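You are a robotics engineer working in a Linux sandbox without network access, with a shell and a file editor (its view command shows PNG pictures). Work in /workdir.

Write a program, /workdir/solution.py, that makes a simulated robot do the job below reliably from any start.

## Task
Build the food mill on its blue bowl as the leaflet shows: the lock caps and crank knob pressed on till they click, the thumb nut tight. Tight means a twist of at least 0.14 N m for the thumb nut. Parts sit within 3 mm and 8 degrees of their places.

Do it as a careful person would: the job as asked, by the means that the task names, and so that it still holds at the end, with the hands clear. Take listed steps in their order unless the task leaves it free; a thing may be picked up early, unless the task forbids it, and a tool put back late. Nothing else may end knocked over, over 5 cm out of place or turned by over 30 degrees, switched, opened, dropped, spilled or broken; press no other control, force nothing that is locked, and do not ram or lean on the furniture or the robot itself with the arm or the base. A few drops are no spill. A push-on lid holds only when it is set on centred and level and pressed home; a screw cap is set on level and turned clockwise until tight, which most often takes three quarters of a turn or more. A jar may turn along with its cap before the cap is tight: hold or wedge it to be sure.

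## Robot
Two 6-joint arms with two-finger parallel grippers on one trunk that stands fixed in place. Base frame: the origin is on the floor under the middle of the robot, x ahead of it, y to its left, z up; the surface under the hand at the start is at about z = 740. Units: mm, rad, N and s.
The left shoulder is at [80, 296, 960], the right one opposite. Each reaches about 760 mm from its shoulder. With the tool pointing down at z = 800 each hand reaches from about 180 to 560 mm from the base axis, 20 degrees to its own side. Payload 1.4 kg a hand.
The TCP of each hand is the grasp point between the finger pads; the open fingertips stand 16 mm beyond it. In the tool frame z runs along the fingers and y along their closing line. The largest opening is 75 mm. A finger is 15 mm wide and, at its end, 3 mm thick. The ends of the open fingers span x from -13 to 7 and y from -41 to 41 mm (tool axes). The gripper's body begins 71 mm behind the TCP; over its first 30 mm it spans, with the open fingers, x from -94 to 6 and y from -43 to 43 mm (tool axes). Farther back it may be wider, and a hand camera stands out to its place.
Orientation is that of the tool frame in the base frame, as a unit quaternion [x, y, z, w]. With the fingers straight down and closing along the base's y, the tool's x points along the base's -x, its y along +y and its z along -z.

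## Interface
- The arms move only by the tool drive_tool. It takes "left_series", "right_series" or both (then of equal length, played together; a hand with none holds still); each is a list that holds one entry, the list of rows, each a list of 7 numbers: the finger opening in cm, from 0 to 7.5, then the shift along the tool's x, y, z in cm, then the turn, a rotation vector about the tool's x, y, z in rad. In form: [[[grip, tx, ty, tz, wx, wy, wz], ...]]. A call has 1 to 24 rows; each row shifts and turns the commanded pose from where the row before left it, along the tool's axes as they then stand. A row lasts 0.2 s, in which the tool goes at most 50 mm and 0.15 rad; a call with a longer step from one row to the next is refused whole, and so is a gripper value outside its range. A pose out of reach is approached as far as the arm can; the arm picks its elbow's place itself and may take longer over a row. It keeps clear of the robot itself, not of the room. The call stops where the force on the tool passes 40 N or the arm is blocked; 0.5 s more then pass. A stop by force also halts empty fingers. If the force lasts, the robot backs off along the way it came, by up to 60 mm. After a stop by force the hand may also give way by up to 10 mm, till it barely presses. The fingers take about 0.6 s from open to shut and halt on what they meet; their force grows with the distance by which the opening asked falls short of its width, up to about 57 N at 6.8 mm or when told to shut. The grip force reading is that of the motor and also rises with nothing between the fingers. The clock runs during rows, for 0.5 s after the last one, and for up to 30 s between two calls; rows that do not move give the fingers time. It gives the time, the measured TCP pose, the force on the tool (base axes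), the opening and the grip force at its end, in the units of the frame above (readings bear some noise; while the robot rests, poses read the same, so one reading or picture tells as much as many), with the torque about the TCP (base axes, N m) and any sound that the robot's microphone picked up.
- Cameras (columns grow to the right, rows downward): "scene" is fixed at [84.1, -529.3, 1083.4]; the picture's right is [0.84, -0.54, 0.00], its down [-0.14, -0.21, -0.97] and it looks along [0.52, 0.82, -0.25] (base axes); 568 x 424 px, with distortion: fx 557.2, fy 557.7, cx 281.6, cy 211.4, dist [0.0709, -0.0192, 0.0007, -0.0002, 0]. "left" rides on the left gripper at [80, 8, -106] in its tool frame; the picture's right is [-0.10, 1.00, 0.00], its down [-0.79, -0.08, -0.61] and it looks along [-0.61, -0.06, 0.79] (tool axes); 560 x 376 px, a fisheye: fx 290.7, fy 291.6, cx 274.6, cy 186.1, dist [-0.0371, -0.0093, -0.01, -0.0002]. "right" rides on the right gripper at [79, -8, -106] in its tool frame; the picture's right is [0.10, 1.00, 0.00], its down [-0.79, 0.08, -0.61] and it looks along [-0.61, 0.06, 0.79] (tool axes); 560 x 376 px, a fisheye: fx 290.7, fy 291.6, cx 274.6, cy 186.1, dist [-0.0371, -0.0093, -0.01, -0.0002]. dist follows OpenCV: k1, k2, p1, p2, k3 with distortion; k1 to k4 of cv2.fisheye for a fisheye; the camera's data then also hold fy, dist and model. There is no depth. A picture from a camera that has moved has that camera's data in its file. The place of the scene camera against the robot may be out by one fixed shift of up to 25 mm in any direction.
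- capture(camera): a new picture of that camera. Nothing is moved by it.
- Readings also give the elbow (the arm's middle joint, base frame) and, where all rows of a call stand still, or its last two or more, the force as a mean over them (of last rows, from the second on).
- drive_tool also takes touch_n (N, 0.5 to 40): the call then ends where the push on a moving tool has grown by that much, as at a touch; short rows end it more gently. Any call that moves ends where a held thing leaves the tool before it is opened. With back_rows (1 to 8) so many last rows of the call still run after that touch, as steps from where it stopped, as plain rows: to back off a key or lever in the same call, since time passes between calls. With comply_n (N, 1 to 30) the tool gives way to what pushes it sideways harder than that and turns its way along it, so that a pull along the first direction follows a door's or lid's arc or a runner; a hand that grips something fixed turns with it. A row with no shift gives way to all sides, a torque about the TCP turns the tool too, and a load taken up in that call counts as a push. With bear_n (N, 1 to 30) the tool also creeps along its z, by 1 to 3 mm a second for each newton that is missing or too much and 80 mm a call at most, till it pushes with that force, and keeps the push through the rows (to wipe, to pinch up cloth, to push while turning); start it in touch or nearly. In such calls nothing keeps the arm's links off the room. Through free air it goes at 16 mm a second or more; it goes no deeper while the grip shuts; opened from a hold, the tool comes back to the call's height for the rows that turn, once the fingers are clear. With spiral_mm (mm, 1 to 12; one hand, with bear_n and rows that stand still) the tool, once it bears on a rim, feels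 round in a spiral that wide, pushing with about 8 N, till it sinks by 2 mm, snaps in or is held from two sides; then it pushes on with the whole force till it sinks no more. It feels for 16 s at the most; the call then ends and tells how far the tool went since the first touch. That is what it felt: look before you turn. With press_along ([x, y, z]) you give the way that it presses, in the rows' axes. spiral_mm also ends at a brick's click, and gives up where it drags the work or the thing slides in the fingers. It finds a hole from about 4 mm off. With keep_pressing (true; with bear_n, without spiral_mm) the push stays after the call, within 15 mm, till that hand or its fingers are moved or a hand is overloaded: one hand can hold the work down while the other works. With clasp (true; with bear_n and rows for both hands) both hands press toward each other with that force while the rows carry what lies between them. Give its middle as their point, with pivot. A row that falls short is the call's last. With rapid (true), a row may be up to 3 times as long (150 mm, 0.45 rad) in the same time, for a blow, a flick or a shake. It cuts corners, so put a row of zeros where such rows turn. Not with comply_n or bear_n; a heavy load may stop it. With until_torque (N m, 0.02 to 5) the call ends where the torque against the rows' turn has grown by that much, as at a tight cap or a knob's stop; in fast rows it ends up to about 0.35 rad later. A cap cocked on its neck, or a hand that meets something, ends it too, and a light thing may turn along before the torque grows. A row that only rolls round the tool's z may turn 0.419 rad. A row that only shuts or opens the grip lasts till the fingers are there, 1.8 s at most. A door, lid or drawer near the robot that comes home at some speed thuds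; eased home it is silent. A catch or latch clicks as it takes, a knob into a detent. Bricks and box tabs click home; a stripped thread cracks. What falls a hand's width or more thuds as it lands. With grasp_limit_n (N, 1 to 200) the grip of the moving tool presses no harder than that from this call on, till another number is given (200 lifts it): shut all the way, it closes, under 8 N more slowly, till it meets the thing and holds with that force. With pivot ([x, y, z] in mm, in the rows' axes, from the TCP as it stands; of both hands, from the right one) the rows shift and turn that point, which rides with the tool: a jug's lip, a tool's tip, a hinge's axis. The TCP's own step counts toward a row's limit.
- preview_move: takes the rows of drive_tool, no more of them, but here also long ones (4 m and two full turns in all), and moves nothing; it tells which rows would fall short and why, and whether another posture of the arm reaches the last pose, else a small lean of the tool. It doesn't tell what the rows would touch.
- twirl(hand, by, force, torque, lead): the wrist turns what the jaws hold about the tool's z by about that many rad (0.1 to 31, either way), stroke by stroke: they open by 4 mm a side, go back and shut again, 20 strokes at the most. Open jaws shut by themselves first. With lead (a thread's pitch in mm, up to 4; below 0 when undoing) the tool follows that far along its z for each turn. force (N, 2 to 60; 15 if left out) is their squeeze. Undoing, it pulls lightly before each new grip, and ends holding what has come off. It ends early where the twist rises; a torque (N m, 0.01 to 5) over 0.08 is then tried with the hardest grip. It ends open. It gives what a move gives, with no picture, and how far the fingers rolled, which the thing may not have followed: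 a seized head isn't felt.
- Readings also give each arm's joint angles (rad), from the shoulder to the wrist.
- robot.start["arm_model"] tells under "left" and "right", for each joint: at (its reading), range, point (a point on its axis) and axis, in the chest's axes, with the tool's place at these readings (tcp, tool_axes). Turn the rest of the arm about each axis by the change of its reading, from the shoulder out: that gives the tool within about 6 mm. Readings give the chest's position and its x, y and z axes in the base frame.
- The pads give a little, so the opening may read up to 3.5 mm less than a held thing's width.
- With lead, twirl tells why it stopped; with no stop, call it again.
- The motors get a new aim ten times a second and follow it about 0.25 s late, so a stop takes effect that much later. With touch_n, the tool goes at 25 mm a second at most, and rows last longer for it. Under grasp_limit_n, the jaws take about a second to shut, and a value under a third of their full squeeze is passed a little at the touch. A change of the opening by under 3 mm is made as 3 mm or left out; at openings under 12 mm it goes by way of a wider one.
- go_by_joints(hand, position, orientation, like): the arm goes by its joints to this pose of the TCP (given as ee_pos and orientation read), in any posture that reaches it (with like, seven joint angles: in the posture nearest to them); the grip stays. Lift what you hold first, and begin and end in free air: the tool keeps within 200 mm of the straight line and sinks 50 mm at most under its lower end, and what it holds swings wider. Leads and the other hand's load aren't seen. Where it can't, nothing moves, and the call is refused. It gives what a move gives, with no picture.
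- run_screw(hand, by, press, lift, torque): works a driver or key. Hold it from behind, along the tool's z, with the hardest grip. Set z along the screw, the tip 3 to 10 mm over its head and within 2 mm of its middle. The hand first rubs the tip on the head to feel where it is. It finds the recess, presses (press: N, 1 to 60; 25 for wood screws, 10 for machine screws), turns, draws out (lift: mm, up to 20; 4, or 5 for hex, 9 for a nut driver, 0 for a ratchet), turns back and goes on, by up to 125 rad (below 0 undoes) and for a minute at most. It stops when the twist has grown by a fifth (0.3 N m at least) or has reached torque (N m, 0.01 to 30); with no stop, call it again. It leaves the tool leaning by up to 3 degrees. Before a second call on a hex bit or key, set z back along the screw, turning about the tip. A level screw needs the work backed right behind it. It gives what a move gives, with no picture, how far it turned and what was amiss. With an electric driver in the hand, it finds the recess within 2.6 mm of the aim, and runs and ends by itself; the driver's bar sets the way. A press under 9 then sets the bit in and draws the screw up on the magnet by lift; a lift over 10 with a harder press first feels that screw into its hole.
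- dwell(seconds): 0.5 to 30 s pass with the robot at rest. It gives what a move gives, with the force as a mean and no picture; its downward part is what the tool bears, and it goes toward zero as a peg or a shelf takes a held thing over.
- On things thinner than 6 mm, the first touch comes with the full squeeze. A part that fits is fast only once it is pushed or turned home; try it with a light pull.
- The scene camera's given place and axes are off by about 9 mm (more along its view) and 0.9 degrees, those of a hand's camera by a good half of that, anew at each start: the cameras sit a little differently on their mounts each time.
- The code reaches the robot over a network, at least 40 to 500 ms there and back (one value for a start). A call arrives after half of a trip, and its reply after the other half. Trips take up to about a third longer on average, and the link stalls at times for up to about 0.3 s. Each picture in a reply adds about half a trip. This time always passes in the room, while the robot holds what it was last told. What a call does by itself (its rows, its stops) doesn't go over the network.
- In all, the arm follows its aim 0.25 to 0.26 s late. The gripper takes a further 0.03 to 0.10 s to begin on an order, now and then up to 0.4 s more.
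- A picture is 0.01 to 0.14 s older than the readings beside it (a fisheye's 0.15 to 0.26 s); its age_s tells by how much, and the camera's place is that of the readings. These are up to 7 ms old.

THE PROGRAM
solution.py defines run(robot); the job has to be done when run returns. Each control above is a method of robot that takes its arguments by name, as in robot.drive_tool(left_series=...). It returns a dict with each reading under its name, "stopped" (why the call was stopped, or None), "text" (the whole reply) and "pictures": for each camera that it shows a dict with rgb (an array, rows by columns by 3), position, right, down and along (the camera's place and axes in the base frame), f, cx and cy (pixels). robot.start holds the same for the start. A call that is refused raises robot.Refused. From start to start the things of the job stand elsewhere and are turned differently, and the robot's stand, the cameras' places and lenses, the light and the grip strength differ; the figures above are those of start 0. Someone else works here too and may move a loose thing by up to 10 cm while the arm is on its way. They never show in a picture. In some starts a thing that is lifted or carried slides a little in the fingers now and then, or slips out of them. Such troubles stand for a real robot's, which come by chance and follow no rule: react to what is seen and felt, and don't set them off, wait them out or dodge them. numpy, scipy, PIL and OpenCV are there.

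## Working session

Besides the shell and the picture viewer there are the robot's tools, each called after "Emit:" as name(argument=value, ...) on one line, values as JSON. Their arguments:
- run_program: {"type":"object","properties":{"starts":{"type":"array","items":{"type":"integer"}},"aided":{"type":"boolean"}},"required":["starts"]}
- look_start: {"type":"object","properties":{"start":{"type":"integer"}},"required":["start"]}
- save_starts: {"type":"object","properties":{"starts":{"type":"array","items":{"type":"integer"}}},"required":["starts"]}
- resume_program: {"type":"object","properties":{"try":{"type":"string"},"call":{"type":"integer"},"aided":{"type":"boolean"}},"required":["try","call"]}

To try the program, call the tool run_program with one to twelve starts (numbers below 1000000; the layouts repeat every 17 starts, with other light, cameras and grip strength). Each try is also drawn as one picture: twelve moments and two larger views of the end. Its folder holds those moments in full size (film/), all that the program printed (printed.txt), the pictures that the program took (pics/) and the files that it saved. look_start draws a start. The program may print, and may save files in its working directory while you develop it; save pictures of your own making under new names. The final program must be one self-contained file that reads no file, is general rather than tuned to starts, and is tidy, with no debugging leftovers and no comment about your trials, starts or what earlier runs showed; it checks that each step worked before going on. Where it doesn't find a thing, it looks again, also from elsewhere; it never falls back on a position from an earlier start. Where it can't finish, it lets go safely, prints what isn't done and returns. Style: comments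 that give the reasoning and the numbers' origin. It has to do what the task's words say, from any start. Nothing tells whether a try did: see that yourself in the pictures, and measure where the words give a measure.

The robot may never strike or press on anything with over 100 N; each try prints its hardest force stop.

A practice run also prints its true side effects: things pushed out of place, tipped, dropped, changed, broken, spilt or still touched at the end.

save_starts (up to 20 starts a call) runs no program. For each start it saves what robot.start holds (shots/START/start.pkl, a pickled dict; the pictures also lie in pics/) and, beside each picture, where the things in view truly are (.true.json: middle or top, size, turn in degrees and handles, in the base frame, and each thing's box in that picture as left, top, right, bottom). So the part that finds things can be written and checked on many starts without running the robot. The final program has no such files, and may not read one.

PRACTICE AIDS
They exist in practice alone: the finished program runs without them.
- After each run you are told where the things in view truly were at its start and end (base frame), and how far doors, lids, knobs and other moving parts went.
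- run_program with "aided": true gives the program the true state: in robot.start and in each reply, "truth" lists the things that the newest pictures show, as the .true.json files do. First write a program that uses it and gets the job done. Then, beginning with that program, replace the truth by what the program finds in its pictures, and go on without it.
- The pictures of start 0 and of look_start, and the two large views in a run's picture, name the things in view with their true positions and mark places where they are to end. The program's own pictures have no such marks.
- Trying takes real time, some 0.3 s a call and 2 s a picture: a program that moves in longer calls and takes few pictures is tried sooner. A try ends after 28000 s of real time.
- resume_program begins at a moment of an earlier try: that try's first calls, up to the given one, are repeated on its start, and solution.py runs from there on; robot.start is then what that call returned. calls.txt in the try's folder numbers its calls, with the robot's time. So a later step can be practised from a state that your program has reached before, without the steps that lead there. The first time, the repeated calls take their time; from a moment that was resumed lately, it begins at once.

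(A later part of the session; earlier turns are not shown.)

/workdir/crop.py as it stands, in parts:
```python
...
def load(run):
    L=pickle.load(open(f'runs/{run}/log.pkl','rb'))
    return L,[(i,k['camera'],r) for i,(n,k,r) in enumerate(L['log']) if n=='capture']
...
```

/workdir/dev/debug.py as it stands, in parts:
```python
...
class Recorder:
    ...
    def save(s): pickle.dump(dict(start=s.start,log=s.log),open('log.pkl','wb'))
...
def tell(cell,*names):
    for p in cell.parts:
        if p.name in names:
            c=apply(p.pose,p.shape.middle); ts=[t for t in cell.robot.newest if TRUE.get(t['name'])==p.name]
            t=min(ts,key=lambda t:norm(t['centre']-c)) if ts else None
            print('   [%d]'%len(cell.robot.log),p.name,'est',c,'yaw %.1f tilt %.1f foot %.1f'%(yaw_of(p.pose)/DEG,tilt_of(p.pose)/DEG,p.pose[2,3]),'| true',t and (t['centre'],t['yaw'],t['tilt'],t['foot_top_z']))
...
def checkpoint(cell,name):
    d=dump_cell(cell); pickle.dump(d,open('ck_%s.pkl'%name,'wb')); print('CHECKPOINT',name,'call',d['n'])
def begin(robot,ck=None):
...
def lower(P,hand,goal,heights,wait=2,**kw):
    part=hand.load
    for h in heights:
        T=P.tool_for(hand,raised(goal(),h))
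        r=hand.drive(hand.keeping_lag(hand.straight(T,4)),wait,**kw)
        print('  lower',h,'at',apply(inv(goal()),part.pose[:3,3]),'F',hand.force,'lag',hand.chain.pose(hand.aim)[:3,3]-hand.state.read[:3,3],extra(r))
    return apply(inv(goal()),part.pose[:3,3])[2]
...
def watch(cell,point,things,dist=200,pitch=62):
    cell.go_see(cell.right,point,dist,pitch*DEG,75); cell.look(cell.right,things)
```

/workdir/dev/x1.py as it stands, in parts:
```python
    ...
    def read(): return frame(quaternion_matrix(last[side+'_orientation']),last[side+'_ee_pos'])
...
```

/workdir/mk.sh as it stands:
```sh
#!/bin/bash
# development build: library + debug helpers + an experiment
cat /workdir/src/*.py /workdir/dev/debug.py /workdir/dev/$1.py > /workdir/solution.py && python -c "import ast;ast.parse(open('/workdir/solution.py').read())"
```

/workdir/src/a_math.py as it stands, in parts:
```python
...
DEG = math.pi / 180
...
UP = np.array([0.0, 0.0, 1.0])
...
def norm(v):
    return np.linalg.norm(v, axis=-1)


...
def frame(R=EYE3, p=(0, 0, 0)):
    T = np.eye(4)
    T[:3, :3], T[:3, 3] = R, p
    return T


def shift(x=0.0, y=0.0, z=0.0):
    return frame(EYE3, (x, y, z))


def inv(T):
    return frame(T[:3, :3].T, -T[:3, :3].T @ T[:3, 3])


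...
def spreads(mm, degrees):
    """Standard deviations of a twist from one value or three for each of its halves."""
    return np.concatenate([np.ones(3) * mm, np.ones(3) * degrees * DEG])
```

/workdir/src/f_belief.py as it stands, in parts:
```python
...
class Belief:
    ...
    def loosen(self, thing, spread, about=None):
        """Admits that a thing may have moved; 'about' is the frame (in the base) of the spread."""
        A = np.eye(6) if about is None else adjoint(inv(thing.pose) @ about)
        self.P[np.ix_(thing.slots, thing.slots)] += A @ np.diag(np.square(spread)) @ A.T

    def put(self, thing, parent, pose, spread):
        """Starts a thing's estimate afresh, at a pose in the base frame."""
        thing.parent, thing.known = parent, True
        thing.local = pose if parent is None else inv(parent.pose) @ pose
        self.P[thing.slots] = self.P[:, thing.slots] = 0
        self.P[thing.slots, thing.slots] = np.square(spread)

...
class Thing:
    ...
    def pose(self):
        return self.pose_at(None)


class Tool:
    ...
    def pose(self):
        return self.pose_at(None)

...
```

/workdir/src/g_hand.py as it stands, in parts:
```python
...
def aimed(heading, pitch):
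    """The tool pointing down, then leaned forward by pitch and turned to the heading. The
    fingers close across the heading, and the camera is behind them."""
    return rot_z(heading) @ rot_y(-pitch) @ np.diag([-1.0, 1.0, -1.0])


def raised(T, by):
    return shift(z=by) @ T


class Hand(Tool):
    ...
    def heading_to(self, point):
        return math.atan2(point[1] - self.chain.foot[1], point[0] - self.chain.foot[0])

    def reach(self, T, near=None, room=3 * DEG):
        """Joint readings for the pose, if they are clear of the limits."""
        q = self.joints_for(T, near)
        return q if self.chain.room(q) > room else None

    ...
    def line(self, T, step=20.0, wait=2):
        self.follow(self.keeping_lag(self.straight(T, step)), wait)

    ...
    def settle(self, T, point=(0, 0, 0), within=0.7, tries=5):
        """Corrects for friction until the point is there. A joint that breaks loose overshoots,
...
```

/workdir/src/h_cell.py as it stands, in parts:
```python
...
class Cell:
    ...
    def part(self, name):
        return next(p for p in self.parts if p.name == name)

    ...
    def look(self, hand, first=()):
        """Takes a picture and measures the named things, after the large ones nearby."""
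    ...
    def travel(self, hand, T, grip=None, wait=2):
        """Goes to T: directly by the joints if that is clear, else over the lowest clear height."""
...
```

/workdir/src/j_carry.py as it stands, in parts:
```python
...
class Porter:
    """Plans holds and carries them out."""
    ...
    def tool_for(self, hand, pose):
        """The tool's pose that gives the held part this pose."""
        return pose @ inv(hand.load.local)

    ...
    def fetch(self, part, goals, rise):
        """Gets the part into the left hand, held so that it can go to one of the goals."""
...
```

```bash
cd /workdir; cat src/j_carry.py dev/debug.py
```

```text
# ----------------------------------------------------------------------------------------------
# Taking a part up and putting it down.
# ----------------------------------------------------------------------------------------------

FREE = math.inf
ROUND = [i * 15 * DEG for i in range(24)]
# The turns about its axis that leave a part the same for the fingers.
TURNS = {'hopper': [0, math.pi], 'bridge': [0, math.pi], 'crank': [0]}
# Width between the fingers, height of the fingertips over the foot, and top of the gripped wall.
PINCH = {'disc': (11, 11, 28), 'rotor': (11, 52, 77), 'spring': (15, 7, 20), 'collar': (22, 2, 10),
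         'bridge': (22, 2, 10), 'cap': (16.5, 5, 16.5), 'crank': (22.5, 2, 10), 'nut': (26.5, 11, 21.5)}


class Hold:
    """A way to hold a part: the tool's pose in the part's frame."""

    def __init__(self, tool, width, cost, way_in=UP):
        self.tool, self.width, self.cost, self.way_in = tool, width, cost, way_in

    def turned(self, turn):
        R = rot_z(turn)
        return Hold(frame(R) @ self.tool, self.width, self.cost, R @ self.way_in)

    def at(self, pose, back=0.0):
        """The tool's pose for a part's pose, drawn back along the way in."""
        return pose @ shift(*self.way_in * back) @ self.tool


def pinch(pitch, tips, top):
    """The tool's pose for gripping an upright wall on the z axis. The fingers' lowest corner is
    at the height 'tips', and the middle of the pads meets the middle of the wall they cover."""
    R = aimed(0, pitch)
    z = tips - min((R @ (x, 0, 16))[2] for x in (FINGER_FRONT, FINGER_SECTIONS[0][1]))
    covered = min(top - tips, 24)
    pad = R @ (-0.15 * covered, 0, 16 - covered / 2)
    return frame(R, (-pad[0], 0, z))


def holds_for(name):
    # Leaned by 22 degrees, a finger is symmetric about the vertical and needs the least room.
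    pitches = [(p * DEG, abs(p - 22) / 8) for p in (22, 30, 12, 38, 46, 0)]
    if name == 'hopper':
        # By the wall, which leans out by 21 degrees and is 57 mm from the axis 14 mm under the rim.
        found = []
        for bearing, side, (pitch, cost) in itertools.product(range(45, 136, 15), (1, -1), pitches[:4]):
            wall = frame(rot_z((bearing - 90 * side) * DEG)) @ frame(rot_x(-side * 21 * DEG), (0, side * 55.7, 55))
            found.append(Hold(wall @ pinch(pitch, -12, 14), 3.5, cost + abs(bearing - 90) / 45, wall[:3, 2]))
        return found
    width, tips, top = PINCH[name]
    bearings = (0, 20, -20, 180, 160, 200) if name == 'crank' else (0,)
    return [Hold(frame(rot_z(b * DEG)) @ pinch(pitch, tips, top), width, cost + abs(wrap(b, 180)) / 20)
            for pitch, cost in pitches for b in bearings]


class Porter:
    """Plans holds and carries them out."""

    def __init__(self, cell):
        self.cell, self.belief = cell, cell.belief

    # ---- planning

    def strain(self, hand, hold, pose, obstacles, spare, back):
        """How awkward it is to hold a part at that pose with the fingers 'spare' mm open, and to
        come or go by 'back' mm; endless if it can't be done."""
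        T = hold.at(pose)
        q = hand.reach(T)
        if q is None:
            return FREE
        room = min(hand.chain.room(q), hand.chain.room(hand.reach(hold.at(pose, back), q)))
        if room < 0:
            return FREE
        gap = min(self.cell.clearance(hold.at(pose, b), hold.width + spare, obstacles, enough=12, table=False)
                  for b in (0, 12, 30))
        if gap < 1.5:
            return FREE
        return 0.5 * (12 - gap) + 0.4 * max(0, 12 - room / DEG) + abs(q[5]) + abs(q[4] - math.pi / 2)

    def easiest(self, hand, hold, name, poses, obstacles, spare, back):
        """The least strain over the poses and the part's turns: (strain, turned hold, pose)."""
        best = FREE, None, None
        for pose, turn in itertools.product(poses, TURNS.get(name, ROUND)):
            option = hold.turned(turn)
            T = option.at(pose)
            aside = abs(wrap(yaw_of(T @ frame(rot_z(math.pi / 2))) - math.pi / 2 - hand.heading_to(T[:3, 3])))
            if aside < 110 * DEG and aside < best[0]:
                strain = self.strain(hand, option, pose, obstacles, spare, back)
                if strain < best[0]:
                    best = strain, option, pose
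        return best

    def plan(self, hand, part, start, goals, rise):
        """The easiest way from the start pose to one of the goals: (cost, hold at the start,
        the part's pose at the goal for that same hold), or None."""
        others = self.cell.obstacles([part])
        best = None
        for hold in sorted(holds_for(part.name), key=lambda h: h.cost):
            if best and hold.cost > best[0]:
                break
            there, taken, _ = self.easiest(hand, hold, part.name, [start], others + [(part.shape, inv(start))], 20, 45)
            if there == FREE:
                continue
            here, given, goal = self.easiest(hand, hold, part.name, goals, others, 8, rise)
            if here < FREE and (best is None or hold.cost + there + here < best[0]):
                best = hold.cost + there + here, taken, given.at(goal) @ inv(taken.tool)
        return best

    def free_spots(self, part):
        """Places on the table that both arms reach, with room for the part and the fingers."""
        others = self.cell.obstacles([part])
        spots = []
        for x, y in itertools.product(range(320, 481, 20), range(-60, 181, 20)):
            column = np.array([(x, y, TABLE + z) for z in (3, 15, 30, 60)], float)
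            gap = min(shape.clearance(apply(into, column), 150) for shape, into in others) - part.shape.spread
            if gap > 12:
                spots.append((math.hypot(x - 390, y - 70) / 30 + max(0, 45 - gap) / 4, x, y))
        return [shift(x, y, TABLE) for _, x, y in sorted(spots)]

    # ---- doing

    def pick(self, hand, part, hold):
        cell = self.cell
        span = min(hold.width + 24, 75)
        cell.travel(hand, hold.at(part.pose, 45), max(span, 45))
        if not cell.look(hand, [part]).fits[part].good:
            raise Setback(f'the {part.name} is not where it was seen')
        hand.grip = span
        hand.line(hold.at(part.pose, 14))
        cell.look(hand, [part])
        hand.line(hold.at(part.pose, 1), step=8)
        hand.settle(hold.at(part.pose), (0, 0, 12), within=1.0)
        print('  pick miss', hand.miss(hold.at(part.pose)))
        hand.set_grip(0, grasp_limit_n=200)
        hand.drive([], 1)
        print('  opening', hand.state.opening, 'width', hold.width)
        self.belief.attach(part, hand)
        hand.load = part
        # The pads centre the part and square it up; along them it stays where it was.
        self.belief.loosen(part, spreads((0.4, 2, 0.4), (3, 1, 3)), hand.pose @ shift(z=10))
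        self.belief.assume(hand, part, inv(hold.tool), spreads((FREE, 0.3, FREE), (1, FREE, 1)), hold.tool @ shift(z=10))
        hand.line(raised(hand.pose, 35))
        self.belief.loosen(part, spreads(0.3, 1), hand.pose @ shift(z=10))
        before = part.local
        view = cell.look(hand, [part])
        print('  in hand', view.fits[part].match, view.fits[part].seen, twist_of(inv(before) @ part.local) / spreads(1, 1))

    def tool_for(self, hand, pose):
        """The tool's pose that gives the held part this pose."""
        return pose @ inv(hand.load.local)

    def release(self, hand, parent, spare=10, back=40):
        part = hand.load
        hand.aim = hand.state.q
        self.belief.attach(part, parent)
        hand.load = None
        hand.set_grip(hand.state.opening + spare)
        hand.drive([], 1)
        hand.line(raised(hand.pose, back))

    def set_down(self, hand, pose):
        part = hand.load
        self.cell.travel(hand, self.tool_for(hand, raised(pose, 30)))
        self.cell.look(hand, [part])
        hand.line(self.tool_for(hand, raised(pose, 5)))
        hand.settle(self.tool_for(hand, raised(pose, 4)), within=1.5)
        hand.drive(hand.keeping_lag(hand.straight(self.tool_for(hand, raised(pose, -1.5)), 3)), 1)
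        print('  set down at', part.pose[:3, 3], tilt_of(part.pose) / DEG)
        self.release(hand, None)
        self.belief.loosen(part, spreads(1.5, 2))
        self.belief.assume(None, part, pose, spreads((FREE, FREE, 0.15), (0.1, 0.1, FREE)))
        self.cell.look(hand, [part])

    def park(self, hand):
        side = 1 if hand is self.cell.left else -1
        self.cell.travel(hand, frame(aimed(0, 10 * DEG), (330, side * 310, 930)), wait=0)

    def fetch(self, part, goals, rise):
        """Gets the part into the left hand, held so that it can go to one of the goals."""
        left, right = self.cell.hands
        plan = self.plan(left, part, part.pose, goals, rise)
        if plan is None or plan[0] > 22:
            self.bring_near(part, goals, rise)
            plan = self.plan(left, part, part.pose, goals, rise)
        print(part.name, 'plan', round(plan[0], 1), 'pitch', math.acos(-plan[1].tool[2, 2]) / DEG)
        self.pick(left, part, plan[1])
        return plan[2]

    def bring_near(self, part, goals, rise):
        left, right = self.cell.hands
        for spot in self.free_spots(part)[:6]:
            yaws = ROUND[::2] if part.name in TURNS else [0]
            poses = [spot @ frame(rot_z(a)) @ shift(*-part.shape.middle[:2]) for a in yaws]
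            poses = [p for p in poses if (self.plan(left, part, p, goals, rise) or [FREE])[0] < 22]
            plans = [(self.plan(hand, part, part.pose, poses, 35), hand) for hand in (left, right)]
            plans = [p for p in plans if p[0]]
            if plans:
                (cost, hold, pose), hand = min(plans, key=lambda p: p[0][0])
                print(part.name, 'ferry', hand.side, round(cost, 1), 'pitch', math.acos(-hold.tool[2, 2]) / DEG, pose[:3, 3])
                if hand is right:
                    self.park(left)
                self.pick(hand, part, hold)
                self.set_down(hand, pose)
                if hand is right:
                    self.park(right)
                return
        raise Setback(f'neither arm can bring the {part.name} near')


import pickle, time
np.set_printoptions(precision=2, suppress=True, linewidth=200)
TRUE={'mill bowl':'bowl','mill hopper':'hopper','sieve disc':'disc','mill rotor':'rotor','rotor spring':'spring','spring collar':'collar','mill bridge':'bridge','lock cap':'cap','mill crank':'crank','thumb nut':'nut','crank knob':'knob'}
def true_pose(t):
    T=frame(rot_z(t['yaw']*DEG),[t['centre'][0],t['centre'][1],TABLE]); n=TRUE[t['name']]
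    if n=='crank': T=T@shift(-22)
    if n=='knob': T=T@frame(rot_y(math.pi/2),[-15.75,0,11])
    return T
class Recorder:
    def __init__(s,robot): s.robot=robot; s.start=robot.start; s.log=[]; s.Refused=robot.Refused; s.truth={}; s.count=0; s.note(robot.start)
    def note(s,r):
        s.newest=r.get('truth',getattr(s,'newest',[]))
        for t in r.get('truth',[]): s.truth[(t['name'],tuple(t['centre']))]=t
    def __getattr__(s,name):
        def f(**kw):
            r=getattr(s.robot,name)(**kw); s.count+=1
            if name=='preview_move':
                if 'every row' not in r['text']: print('   preview:',r['text'][:300])
                return r
            s.log.append((name,kw,r)); s.note(r); return r
        return f
    def save(s): pickle.dump(dict(start=s.start,log=s.log),open('log.pkl','wb'))
def overlay(view,fits,k=2):
    im=cv2.resize(np.uint8(255*(view.rgb[:,:,::-1]/255)**0.75),None,fx=k,fy=k,interpolation=cv2.INTER_CUBIC)
    for th,f in fits.items():
        if len(f.X)==0: continue
        uv=view.pixel(apply(f.pose,f.X)); col=(0,255,0) if getattr(f,'good',True) else (0,0,255)
        for p in uv: cv2.circle(im,tuple(np.int32(((p+.5)*k-.5)*8)),6,col,-1,cv2.LINE_AA,3)
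        cv2.putText(im,'%.2f'%f.match,tuple(np.int32(uv.min(0)*k)),0,.4,(255,0,0))
    return im
def sheet(ims,n,fn='v/a.png'):
    ims=list(ims)
    while len(ims)%n: ims.append(ims[0]*0)
    cv2.imwrite(fn,np.vstack([np.hstack(ims[i:i+n]) for i in range(0,len(ims),n)]))
def init_truth(cell,truths,noise=0):
    free=list(cell.parts)
    for t in truths:
        if t['name'] not in TRUE: continue
        p=next((p for p in free if p.name==TRUE[t['name']]),None)
        if p is None: continue
        free.remove(p); T=true_pose(t)
        cell.belief.put(p,None,T,np.full(6,1e-3)); cell.belief.loosen(p,spreads((2,2,.15),(.1,.1,2)),shift(*T[:3,3]))
def replay(run):
    """cell with a fake robot, and the run's views"""
    L=pickle.load(open(f'/workdir/runs/{run}/log.pkl','rb'))
    class R: start=L['start']
    cell=Cell(R); V=[]; T={}
    for t in L['start'].get('truth',[]): T[(t['name'],tuple(t['centre']))]=t
    for i,(n,k,r) in enumerate(L['log']):
        for t in r.get('truth',[]): T[(t['name'],tuple(t['centre']))]=t
        if n=='capture':
            R.capture=lambda **kw:r; v=getattr(cell,k['camera']).photograph(); v.truth=r.get('truth'); v.index=i; V.append(v)
        else:
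            for h in cell.hands: h.take_in(r)
    return cell,V,list(T.values())
import os,sys,types
def film(cell):
    """keeps an overlay of every look"""
    if hasattr(Cell,'_m'): return
    Cell._m=Cell.measure; os.makedirs('ov',exist_ok=True)
    def measure(self,view,things):
        fits=Cell._m(self,view,things); n=len(self.robot.log)
        cv2.imwrite('ov/%04d_%s.jpg'%(n,view.hand.side),overlay(view,fits),[1,92]); return fits
    Cell.measure=measure
def tell(cell,*names):
    for p in cell.parts:
        if p.name in names:
            c=apply(p.pose,p.shape.middle); ts=[t for t in cell.robot.newest if TRUE.get(t['name'])==p.name]
            t=min(ts,key=lambda t:norm(t['centre']-c)) if ts else None
            print('   [%d]'%len(cell.robot.log),p.name,'est',c,'yaw %.1f tilt %.1f foot %.1f'%(yaw_of(p.pose)/DEG,tilt_of(p.pose)/DEG,p.pose[2,3]),'| true',t and (t['centre'],t['yaw'],t['tilt'],t['foot_top_z']))
def dump_cell(cell):
    ix=lambda n: None if n is None else cell.belief.nodes.index(n)
    d=dict(P=cell.belief.P,start=cell.robot.start0,n=cell.robot.base+cell.robot.count,nodes=[],clutter=[(c.spread,c.height,T) for c,T in cell.clutter],wall=cell.wall)
    for n in cell.belief.nodes:
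        if isinstance(n,Hand): d['nodes'].append(dict(errors=n.errors,slack_at=n.slack_at,aim=n.aim,grip=n.grip,load=ix(n.load),state=(n.state.read,n.state.q,n.state.opening)))
        else: d['nodes'].append(dict(local=n.local,parent=ix(n.parent),known=n.known))
    return d
def checkpoint(cell,name):
    d=dump_cell(cell); pickle.dump(d,open('ck_%s.pkl'%name,'wb')); print('CHECKPOINT',name,'call',d['n'])
def begin(robot,ck=None):
    rec=Recorder(robot); rec.start0=robot.start; rec.base=0
    if ck:
        d=pickle.load(open(ck,'rb')); rec.start=rec.start0=d['start']; rec.base=d['n']
    cell=Cell(rec); film(cell)
    if ck:
        cell.belief.P=d['P']; N=cell.belief.nodes; cell.wall=d['wall']; cell.clutter=[(Shape(rod(r,0,h)),T) for r,h,T in d['clutter']]
        for n,e in zip(N,d['nodes']):
            for k,v in e.items():
                if k in('load','parent'): v=None if v is None else N[v]
                if k=='state': v=Reading(*v)
                setattr(n,k,v)
    return cell
def aided_survey(cell):
    Porter(cell).park(cell.right)
    for hand,sg in zip(cell.hands,(1,-1)):
        for x,y,g in ((380,330,75),(560,330,35),(520,100,75),(360,100,35)) if sg>0 else ((380,-150,75),(580,-120,35),(520,60,75),(380,60,35)):
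            cell.go_see(hand,np.array([x,y,TABLE]),300,(12 if x>450 else -5)*DEG,g)
            cell.views=getattr(cell,'views',[])+[hand.photograph()]
        Porter(cell).park(hand)
    init_truth(cell,list(cell.robot.truth.values()))
    for v in cell.views:
        cell.measure_fingers(v); eye=v.hand.camera.pose_at(v.states)
        th=[p for p in cell.parts if p.known and angle_between(p.pose[:3,3]-eye[:3,3],eye[:3,2])<50*DEG and norm(p.pose[:3,3]-eye[:3,3])<420]
        th.sort(key=lambda p:-p.shape.radius/norm(p.pose[:3,3]-eye[:3,3])); cell.measure(v,th)
    for t in cell.robot.truth.values():
        if t['name'] not in TRUE and 'leaflet' not in t['name']: cell.clutter.append((Shape(rod(max(t['size'][:2])/2,0,t['size'][2])),shift(*t['centre'][:2],TABLE)))
    cell.wall=max(p.pose[1,3]+p.shape.spread for p in cell.parts)+45

def extra(r):
    import re
    return [l for l in r['text'].split('\n') if not re.match(r'(left_|right_|chest|clock|left joints|right joints|stops so far)',l)] or ''
def lower(P,hand,goal,heights,wait=2,**kw):
    part=hand.load
    for h in heights:
        T=P.tool_for(hand,raised(goal(),h))
        r=hand.drive(hand.keeping_lag(hand.straight(T,4)),wait,**kw)
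        print('  lower',h,'at',apply(inv(goal()),part.pose[:3,3]),'F',hand.force,'lag',hand.chain.pose(hand.aim)[:3,3]-hand.state.read[:3,3],extra(r))
    return apply(inv(goal()),part.pose[:3,3])[2]
def spiral(hand,goal,force=8,mm=4):
    r=hand.drive([],2,bear_n=force,spiral_mm=mm,press_along=(hand.pose[:3,:3].T@-UP).tolist())
    print('  spiral at',apply(inv(goal()),hand.load.pose[:3,3]),'F',hand.force,r['clock'],extra(r))
    return apply(inv(goal()),hand.load.pose[:3,3])[2]
def watch(cell,point,things,dist=200,pitch=62):
    cell.go_see(cell.right,point,dist,pitch*DEG,75); cell.look(cell.right,things)
```

```bash
cd /workdir; cat dev/x3.py dev/x4.py mock.py lib.py lg.py ov.py; ls runs/013_start0 runs/013_start0/film; tail -40 runs/013_start0/printed.txt
```

```text
def mount(P,part,parent,seat,rise,engage,goals=None,spare=10,back=60):
    cell=P.cell; L,R=cell.hands; hop=cell.part('hopper')
    goal=P.fetch(part,goals or [parent.pose@seat],rise); tell(cell,part.name)
    rel=inv(parent.pose)@goal; G=lambda: parent.pose@rel; key=lambda:L.load.local[:3,3]
    cell.travel(L,P.tool_for(L,raised(G(),rise))); cell.look(L,[parent,part]); tell(cell,parent.name,part.name)
    watch(cell,part.pose[:3,3],[parent,part]); tell(cell,parent.name,part.name)
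    L.line(P.tool_for(L,raised(G(),engage+6))); cell.look(L,[parent,part]); L.settle(P.tool_for(L,raised(G(),engage+3)),key(),0.5); cell.look(R,[parent,part]); tell(cell,parent.name,part.name)
    checkpoint(cell,part.name+'_over')
    z=lower(P,L,G,(engage,engage-3,engage-6))
    if z>engage-3.5: z=spiral(L,G)
    if z<engage-3: lower(P,L,G,[h for h in (z-8,z/2,3) if 2<h<z]+[0,-3])
    cell.look(R,[parent,part]); tell(cell,parent.name,part.name)
    P.release(L,parent,spare,back); cell.belief.loosen(part,spreads(1.5,1.5)); cell.look(L,[parent,part]); cell.look(R,[parent,part]); tell(cell,parent.name,part.name)
    P.park(R); checkpoint(cell,part.name)
def run(robot):
    cell=begin(robot,'/workdir/runs/011_start0/ck_disc.pkl'); P=Porter(cell); L,R=cell.hands; B=cell.belief
    try:
        bowl,hop,disc,rotor,spring,collar,bridge=[cell.part(n) for n in('bowl','hopper','disc','rotor','spring','collar','bridge')]
        B.put(disc,hop,hop.pose@shift(z=3),spreads((.6,.6,.2),(.2,.2,1)))
        mount(P,rotor,disc,shift(z=3),85,26)
        mount(P,spring,rotor,shift(z=35),85,64)
        mount(P,collar,rotor,shift(z=55),65,44)
        mount(P,bridge,hop,shift(z=71),55,22)
    finally: cell.robot.save()
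def over(P,part,parent,goals,rise,engage,see):
    cell=P.cell; L,R=cell.hands
    goal=P.fetch(part,goals,rise)
    rel=inv(parent.pose)@goal; G=lambda: parent.pose@rel; key=lambda:L.load.local[:3,3]
    cell.travel(L,P.tool_for(L,raised(G(),rise))); cell.look(L,see+[part])
    watch(cell,part.pose[:3,3]-10*UP,see+[part],pitch=66)
    L.line(P.tool_for(L,raised(G(),engage+6))); cell.look(L,see+[part]); L.settle(P.tool_for(L,raised(G(),engage+3)),key(),0.5); cell.look(R,see+[part]); tell(cell,part.name)
    return G
def press(hand,goal,force,rows=6):
    r=hand.drive([],rows,bear_n=force,press_along=(hand.pose[:3,:3].T@-UP).tolist())
    print('  press',force,'at',apply(inv(goal()),hand.load.pose[:3,3]),'F',hand.force,r['clock'],extra(r),[k for k in r if 'sound' in k or 'heard' in k])
def run(robot):
    cell=begin(robot,'/workdir/runs/012_start0/ck_bridge.pkl'); P=Porter(cell); L,R=cell.hands; B=cell.belief
    try:
        bowl,hop,disc,rotor,spring,collar,bridge,crank=[cell.part(n) for n in('bowl','hopper','disc','rotor','spring','collar','bridge','crank')]
        B.put(spring,rotor,rotor.pose@shift(z=34),spreads(.5,.5)); B.loosen(rotor,spreads((1,1,.1),.7)); B.loosen(bowl,spreads((1,1,.01),.01))
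        for cap,sg in zip([p for p in cell.parts if p.name=='cap'],(1,-1)):
            G=over(P,cap,hop,[hop.pose@shift(sg*73.3,0,81)],35,12,[hop])
            z=lower(P,L,G,(12,9,6))
            if z>9: z=spiral(L,G)
            for f in (8,15,25): press(L,G,f)
            cell.look(R,[hop,cap]); tell(cell,'cap','bridge')
            P.release(L,hop,10,40); B.loosen(cap,spreads(1.5,1.5)); cell.look(L,[hop,cap]); cell.look(R,[hop,cap]); tell(cell,'cap','bridge','hopper')
            P.park(R); checkpoint(cell,'cap%d'%sg)
        G=over(P,crank,rotor,[rotor.pose@frame(rot_z(k*60*DEG),(0,0,77)) for k in range(6)],45,22,[rotor]); tell(cell,'rotor')
        checkpoint(cell,'crank_over')
        z=lower(P,L,G,(20,16,12,9,6,3,0,-2),touch_n=8)
        cell.look(R,[rotor,crank]); tell(cell,'crank','rotor')
        P.release(L,rotor,10,40); B.loosen(crank,spreads(1.5,3)); cell.look(L,[rotor,crank]); cell.look(R,[rotor,crank]); tell(cell,'crank','rotor')
        P.park(R); checkpoint(cell,'crank')
    finally: cell.robot.save()
# kinematic stand-in: perfect tracking, no contact, vision always agrees
import sys,json,os,traceback
src=open('/workdir/solution.py').read(); exec(compile(src,'solution.py','exec'))
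from scipy.spatial.transform import Rotation as Rot
def layout(s):
    import glob
    T={}
    for f in glob.glob(f'/workdir/shots/{s}/pics/*.true.json'):
        for t in json.load(open(f))['things']: T[(t['name'],tuple(t['centre']))]=t
    if os.path.exists(f'/workdir/layouts/{s}.json'):
        for t in json.load(open(f'/workdir/layouts/{s}.json')): T[(t['name'],tuple(t['centre']))]=t
    return list(T.values())
class Fake:
    class Refused(Exception): pass
    def __init__(s,n):
        s.start=pickle.load(open(f'/workdir/shots/{n}/start.pkl','rb')); s.start['truth']=layout(n); s.last={k:v for k,v in s.start.items() if k not in('pictures','arm_model')}; s.K={};s.T={};s.q={};s.M={}
        for side in('left','right'):
            s.K[side]=Chain(s.start['arm_model'][side],np.array(s.start['chest position'])); s.T[side]=frame(quaternion_matrix(s.start[side+'_orientation']),s.start[side+'_ee_pos'])
            s.q[side]=np.array(s.start[side+'_joint angles'])[JOINTS]; s.M[side]=inv(s.T[side])@camera_pose(s.start['pictures'][side])
    def preview_move(s,**k): return dict(text='every row')
    def drive_tool(s,**k):
        for side in('left','right'):
            rows=k.get(side+'_series',[[]])[0]; assert len(rows)<=24
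            for r in rows:
                assert 0<=r[0]<=7.5 and norm(r[1:4])<5 and norm(r[4:])<.15,r
                s.T[side]=s.T[side]@pose_of(np.array(r[1:])*(10,10,10,1,1,1)); s.q[side]=s.K[side].solve(s.T[side],s.q[side]); assert s.K[side].room(s.q[side])>-0.02
                s.last[side+'_opening']=r[0]*10
            s.last.update({side+'_ee_pos':s.T[side][:3,3],side+'_orientation':Rot.from_matrix(s.T[side][:3,:3]).as_quat(),side+'_joint angles':np.insert(s.q[side],2,0)})
        return dict(s.last,stopped=None,text='')
    def capture(s,camera):
        C=s.T[camera]@s.M[camera]; return dict(pictures={camera:dict(s.start['pictures'][camera],right=C[:3,0],down=C[:3,1],along=C[:3,2],position=C[:3,3])})
class F: good=True; match=1.; seen=1.; X=[]
Cell.measure=lambda self,view,things:{t:F for t in things}
Cell.measure_fingers=lambda s,v:F
film=lambda c:None
if __name__=='__main__':
    os.makedirs('/tmp/mock',exist_ok=True); os.chdir('/tmp/mock')
    for n in sys.argv[1:]:
        t0=time.time(); print('=== layout',n)
        try: run(Fake(int(n)))
        except Exception: traceback.print_exc(limit=-3)
        print('cpu %.0f s'%(time.time()-t0))
import glob
for _f in sorted(glob.glob('/workdir/src/*.py'))+['/workdir/dev/debug.py']: exec(compile(open(_f).read(),_f,'exec'))
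import pickle,sys,re
L=pickle.load(open(f'/workdir/runs/{sys.argv[1]}/log.pkl','rb'))['log']
a=int(sys.argv[2]); b=int(sys.argv[3]) if len(sys.argv)>3 else None
for i,(n,k,r) in list(enumerate(L))[a:b]:
    if n=='capture': print(i,n,k['camera']); continue
    side='right' if 'right_series' in k or k.get('hand')=='right' else 'left'
    rows=k.get(side+'_series',[[]])[0]
    extra=[l for l in r['text'].split('\n') if not re.match(r'(left_|right_|chest|clock|left joints|right joints|stops so far)',l)]
    print(i,n,side,len(rows),{x:y for x,y in k.items() if 'series' not in x},r.get('clock'),r.get(side+'_ee_pos'),'F',r.get(side+'_mean force',r.get(side+'_wrist_force')),'o',r.get(side+'_opening'),r.get(side+'_grip_force'),extra or '')
import sys,glob,cv2,numpy as np
run=sys.argv[1]; ims=[]
for n in sys.argv[2:]:
    f=glob.glob(f'/workdir/runs/{run}/ov/%04d_*.jpg'%int(n))[0]; im=cv2.imread(f)[0:560,200:920].copy(); cv2.putText(im,n,(5,20),0,.7,(0,0,255),2); ims.append(im)
k=2 if len(ims)<=4 else 3
while len(ims)%k: ims.append(ims[0]*0)
im=np.vstack([np.hstack(ims[i:i+k]) for i in range(0,len(ims),k)])
if k==3: im=cv2.resize(im,None,fx=.7,fy=.7,interpolation=cv2.INTER_AREA)
cv2.imwrite('/workdir/v/a.png',im)
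runs/013_start0:
calls.txt
ck_cap-1.pkl
ck_cap1.pkl
ck_crank.pkl
ck_crank_over.pkl
film
film.png
log.pkl
ov
pics
printed.txt
solution.py

runs/013_start0/film:
00_144s.png
01_162s.png
02_181s.png
03_212s.png
04_237s.png
05_264s.png
06_295s.png
07_330s.png
08_367s.png
09_430s.png
10_478s.png
11_518s.png
cap plan 5.5 pitch 21.999999999999996
  pick miss [-0.62  0.55 -0.91]
  opening 15.6 width 16.5
  in hand 0.846058189868927 0.5441176470588235 [-0.12 -0.98  0.47  0.37 -0.27 -0.05]
   [55] cap est [454.03 240.88 873.41] yaw 143.8 tilt 1.3 foot 865.2 | true ([453.0, 241.0, 873.0], 144.0, 0, [865.0, 882.0])
   [55] cap est [598.88 262.86 887.52] yaw 83.4 tilt 0.4 foot 879.3 | true ([598.0, 263.0, 887.0], 83.0, 0, [878.0, 896.0])
  lower 12 at [ 0.92 -1.83 16.2 ] F [-2.57  0.28 -0.73] lag [ 0.69 -2.25 -1.8 ] 
  lower 9 at [-0.99  1.58  9.9 ] F [-3.59  0.52 -0.38] lag [ 2.28 -1.5  -2.72] 
  lower 6 at [-0.51  0.81  5.49] F [-4.35  0.18 -0.59] lag [ 2.99 -1.14 -2.26] 
  press 8 at [ 0.28 -6.48 -2.38] F [-0.14  0.4   5.24] 451.1  []
  press 15 at [  0.28 -15.93  -6.86] F [ 1.14  0.58 11.34] 453.1 ['heard: snap'] ['heard']
  press 25 at [  1.26 -40.44 -20.19] F [ 3.62  0.46 12.8 ] 455.0  []
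   [62] bridge est [527.61 252.16 860.5 ] yaw 8.4 tilt 0.3 foot 855.5 | true ([567.0, 250.0, 869.0], 9.0, 19, [836.0, 901.0])
   [62] cap est [454.01 240.9  873.41] yaw 143.9 tilt 1.3 foot 865.2 | true ([503.0, 239.0, 905.0], 142.0, 19, [893.0, 917.0])
   [62] cap est [637.97 258.7  851.64] yaw 83.3 tilt 9.3 foot 843.5 | true ([639.0, 260.0, 858.0], 83.0, 17, [848.0, 869.0])
   [67] hopper est [527.25 252.15 830.  ] yaw -171.6 tilt 0.2 foot 784.0 | true ([526.0, 253.0, 830.0], -173.0, 0, [784.0, 877.0])
   [67] bridge est [527.59 252.15 860.52] yaw 8.4 tilt 0.3 foot 855.5 | true ([527.0, 253.0, 860.0], 7.0, 0, [855.0, 865.0])
   [67] cap est [453.99 240.9  873.42] yaw 143.8 tilt 1.3 foot 865.2 | true ([454.0, 244.0, 873.0], 142.0, 0, [865.0, 882.0])
   [67] cap est [636.49 256.76 850.73] yaw 82.9 tilt 11.4 foot 842.6 | true ([599.0, 262.0, 873.0], 82.0, 0, [865.0, 882.0])
CHECKPOINT cap-1 call 407
crank plan 7.5 pitch 21.999999999999996
  pick miss [-0.72 -0.53 -0.67]
  opening 19.3 width 22.5
  in hand 0.8399389386177063 0.8571428571428571 [ 0.43  0.01  0.12 -0.52 -0.3  -4.8 ]
   [89] crank est [511.51 266.65 902.3 ] yaw 143.5 tilt 0.5 foot 889.4 | true ([510.0, 268.0, 901.0], 143.0, 0, [888.0, 915.0])
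   [89] rotor est [528.8  252.67 839.36] yaw -36.7 tilt 0.5 foot 789.9 | true ([527.0, 253.0, 840.0], -39.0, 0, [790.0, 889.0])
CHECKPOINT crank_over call 436
  lower 20 at [ 0.79  0.92 20.3 ] F [ 2.18 -0.35 -0.63] lag [ 1.28 -0.86  1.16] 
  lower 16 at [ 0.9   0.63 19.4 ] F [-0.37 -0.07  0.44] lag [ 2.15 -0.8  -2.23] 
  lower 12 at [ 0.28  0.25 11.38] F [ 0.57 -0.15  0.33] lag [ 2.36 -0.82 -1.6 ] 
  lower 9 at [0.47 0.65 9.18] F [ 0.35 -0.28  0.2 ] lag [ 3.03 -0.66 -1.81] 
  lower 6 at [-0.84  0.27  5.48] F [-4.25  0.11 -1.04] lag [ 2.41  0.02 -1.32] 
  lower 3 at [0.03 0.4  3.57] F [-1.53 -0.06 -0.12] lag [ 2.51  0.3  -1.9 ] 
  lower 0 at [ 0.   -0.26  1.18] F [-0.38 -0.08  5.67] lag [ 2.28  0.09 -3.06] 
  lower -2 at [-0.18  0.3   0.49] F [-0.43  0.44 10.95] lag [ 2.36  0.48 -5.53] 
   [98] rotor est [528.77 252.68 839.35] yaw -36.7 tilt 0.5 foot 789.9 | true ([528.0, 253.0, 840.0], -38.0, 0, [790.0, 889.0])
   [98] crank est [510.75 266.1  880.82] yaw 143.5 tilt 0.3 foot 868.0 | true ([509.0, 268.0, 881.0], 143.0, 0, [868.0, 895.0])
   [103] rotor est [528.82 252.63 839.34] yaw -36.9 tilt 0.5 foot 789.8 | true ([528.0, 253.0, 840.0], -38.0, 0, [790.0, 889.0])
   [103] crank est [509.86 267.11 879.6 ] yaw 142.2 tilt 7.9 foot 870.1 | true ([509.0, 269.0, 879.0], 142.0, 8, [861.0, 897.0])
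CHECKPOINT crank call 452
```

View /workdir/start0/pics/000_scene.png

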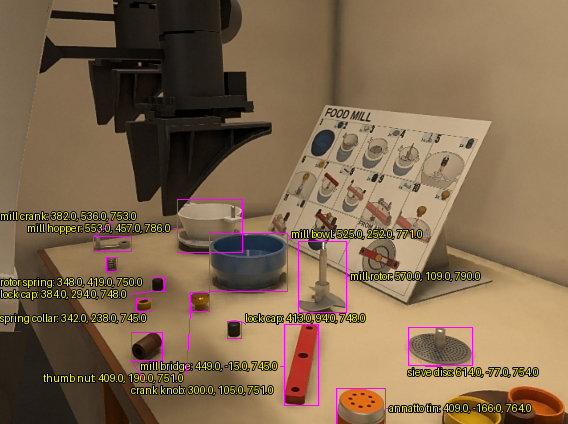

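```bash
cd /workdir; ls runs/013_start0/ov | tail -12; python ov.py 013_start0 98 102 103 89; ls runs/013_start0/pics | tail; ls v
```

```text
0066_left.jpg
0067_right.jpg
0070_left.jpg
0072_left.jpg
0077_left.jpg
0079_left.jpg
0081_right.jpg
0083_left.jpg
0089_right.jpg
0098_right.jpg
0102_left.jpg
0103_right.jpg
478_left.json
478_left.png
484_right.json
484_right.png
494_right.json
494_right.png
498_left.json
498_left.png
499_right.json
499_right.png
a.png
b.png
sheet_left0.png
sheet_left1.png
sheet_right0.png
sheet_right1.png
sheet_scene0.png
sheet_scene1.png
```

View /workdir/v/a.png

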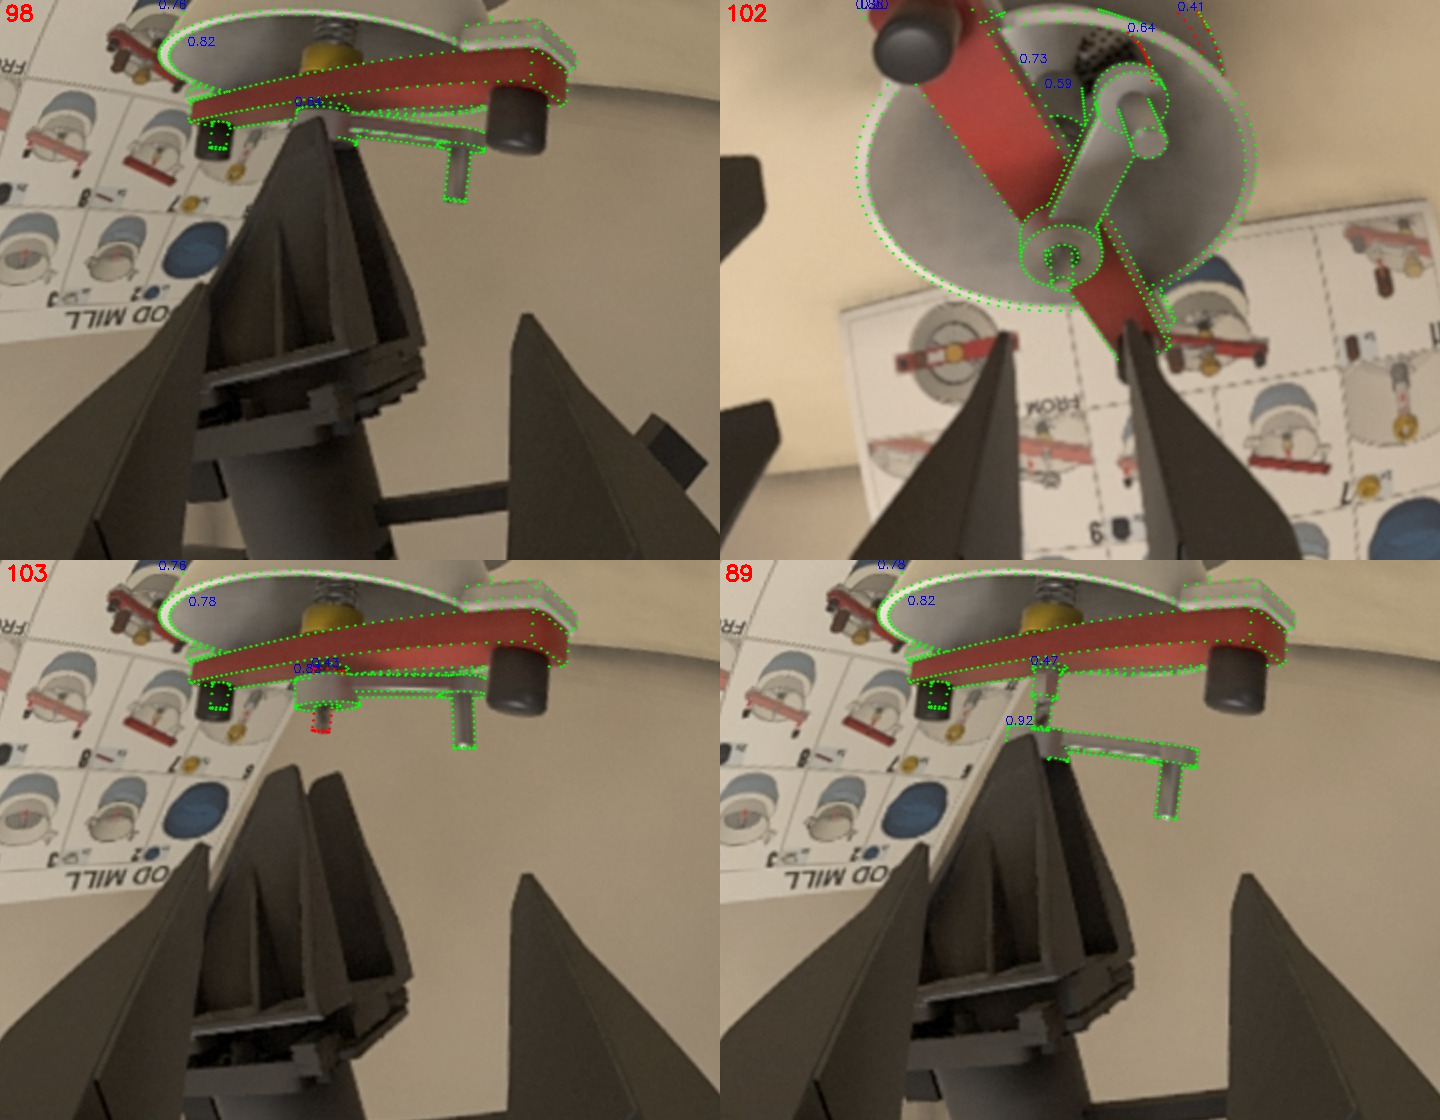

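```bash
cd /workdir; cat > t16.py <<'E'
exec(open('lib.py').read())
import json,glob
def layout(s):
    T={}
    for f in glob.glob(f'/workdir/shots/{s}/pics/*.true.json'):
        for t in json.load(open(f))['things']: T[(t['name'],tuple(t['centre']))]=t
    return list(T.values())
for s in range(17):
    st=pickle.load(open(f'shots/{s}/start.pkl','rb'))
    class R: start=st
    cell=Cell(R); b=[t for t in layout(s) if t['name']=='mill bowl']
    if not b: print(s,'no bowl'); continue
    c=np.array(b[0]['centre']); out=[]
    for h in cell.hands:
        p=np.array([c[0],c[1],888.]); hd=h.heading_to(p)
        mp=next((k for k in range(0,70,2) if h.reach(shift(*p)@frame(aimed(hd,k*DEG))@shift(z=-16),room=1*DEG) is not None),None)
        rg=[]
        for pitch in (0,12,22,35):
            ok=[a for a in range(-170,171,5) if h.reach(shift(*p)@frame(aimed(hd+a*DEG,pitch*DEG))@shift(z=-16),room=2*DEG) is not None]
            rg.append((min(ok),max(ok)) if ok else None)
        out.append((h.side,round(norm((p-h.chain.foot)[:2])),mp,rg))
    print(s,c[:2],*out)
print(cell.left.chain.limits/DEG)
E
python t16.py
```

```text
0 [525. 252.] ('left', 468, 4, [(-120, 120), (-115, 115), (-95, 95), (-90, 90)]) ('right', 722, 60, [None, None, None, None])
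1 [517. 151.] ('left', 481, 6, [(-120, 120), (-100, 100), (-90, 90), (-85, 85)]) ('right', 642, 40, [None, None, None, None])
2 [560. 146.] ('left', 523, 16, [None, None, (-60, 60), (-75, 75)]) ('right', 670, 46, [None, None, None, None])
3 [527. 228.] ('left', 473, 6, [(-120, 120), (-110, 110), (-95, 95), (-85, 85)]) ('right', 705, 54, [None, None, None, None])
4 [561. 208.] ('left', 509, 12, [(-120, 120), (-30, 30), (-75, 75), (-75, 75)]) ('right', 714, 58, [None, None, None, None])
5 [539. 165.] ('left', 498, 10, [(-120, 120), (-70, 70), (-80, 80), (-80, 80)]) ('right', 668, 46, [None, None, None, None])
6 [533. 149.] ('left', 496, 10, [(-120, 120), (-75, 75), (-80, 80), (-80, 80)]) ('right', 652, 42, [None, None, None, None])
7 [488. 225.] ('left', 434, 0, [(-120, 120), (-115, 115), (-110, 110), (-95, 95)]) ('right', 677, 48, [None, None, None, None])
8 [514. 116.] ('left', 490, 8, [(-120, 120), (-85, 85), (-85, 85), (-85, 85)]) ('right', 616, 34, [None, None, None, (-15, 15)])
9 [490.  76.] ('left', 485, 8, [(-120, 120), (-95, 95), (-85, 85), (-85, 85)]) ('right', 571, 26, [None, None, None, (-50, 50)])
10 [464.  70.] ('left', 465, 4, [(-120, 120), (-115, 115), (-95, 95), (-90, 90)]) ('right', 548, 20, [None, None, (-30, 30), (-60, 50)])
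11 [538. 151.] ('left', 501, 10, [(-120, 120), (-65, 65), (-80, 80), (-80, 80)]) ('right', 657, 44, [None, None, None, None])
12 [560. 146.] ('left', 523, 16, [None, None, (-60, 60), (-75, 75)]) ('right', 670, 46, [None, None, None, None])
13 [552. 141.] ('left', 517, 14, [None, None, (-65, 65), (-75, 75)]) ('right', 661, 44, [None, None, None, None])
14 [514. 123.] ('left', 487, 8, [(-120, 120), (-90, 90), (-85, 85), (-85, 85)]) ('right', 621, 36, [None, None, None, (0, 0)])
15 [481.  92.] ('left', 469, 4, [(-120, 120), (-115, 115), (-95, 95), (-90, 90)]) ('right', 575, 26, [None, None, None, (-50, 50)])
16 [515. 191.] ('left', 468, 4, [(-120, 120), (-115, 115), (-95, 95), (-90, 90)]) ('right', 669, 46, [None, None, None, None])
[[-148.  173.]
 [ -88.  118.]
 [   2.  175.]
 [ -88.   88.]
 [   2.  178.]
 [-118.  118.]]
```

```bash
cd /workdir; cat > dev/x5.py <<'E'
def over(P,part,parent,goals,rise,engage,see):
    cell=P.cell; L,R=cell.hands
    goal=P.fetch(part,goals,rise)
    rel=inv(parent.pose)@goal; G=lambda: parent.pose@rel; key=lambda:L.load.local[:3,3]
    cell.travel(L,P.tool_for(L,raised(G(),rise))); cell.look(L,see+[part])
    watch(cell,part.pose[:3,3]-10*UP,see+[part],pitch=66)
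    L.line(P.tool_for(L,raised(G(),engage+6))); cell.look(L,see+[part]); L.settle(P.tool_for(L,raised(G(),engage+3)),key(),0.5); cell.look(R,see+[part]); tell(cell,part.name)
    return G
def run(robot):
    cell=begin(robot,'/workdir/runs/013_start0/ck_crank.pkl'); P=Porter(cell); L,R=cell.hands; B=cell.belief
    try:
        bowl,hop,disc,rotor,spring,collar,bridge,crank,nut,knob=[cell.part(n) for n in('bowl','hopper','disc','rotor','spring','collar','bridge','crank','nut','knob')]
        for cap,sg in zip([p for p in cell.parts if p.name=='cap'],(1,-1)): B.put(cap,hop,hop.pose@shift(sg*73.3,0,81),spreads(.5,.5))
        B.loosen(bowl,spreads((1.5,1.5,.01),(.01,.01,1.5))); B.loosen(rotor,spreads((1,1,.1),.7))
        G=over(P,nut,rotor,[rotor.pose@shift(z=88)],35,11,[crank,rotor]); tell(cell,'rotor','crank')
        checkpoint(cell,'nut_over')
        z=lower(P,L,G,(10,8,6,4,2,0,-2),touch_n=6)
        cell.look(R,[crank,nut]); tell(cell,'crank','rotor','nut')
        checkpoint(cell,'nut_down')
    finally: cell.robot.save()
E
./mk.sh x5
```

```text
(no output)
```

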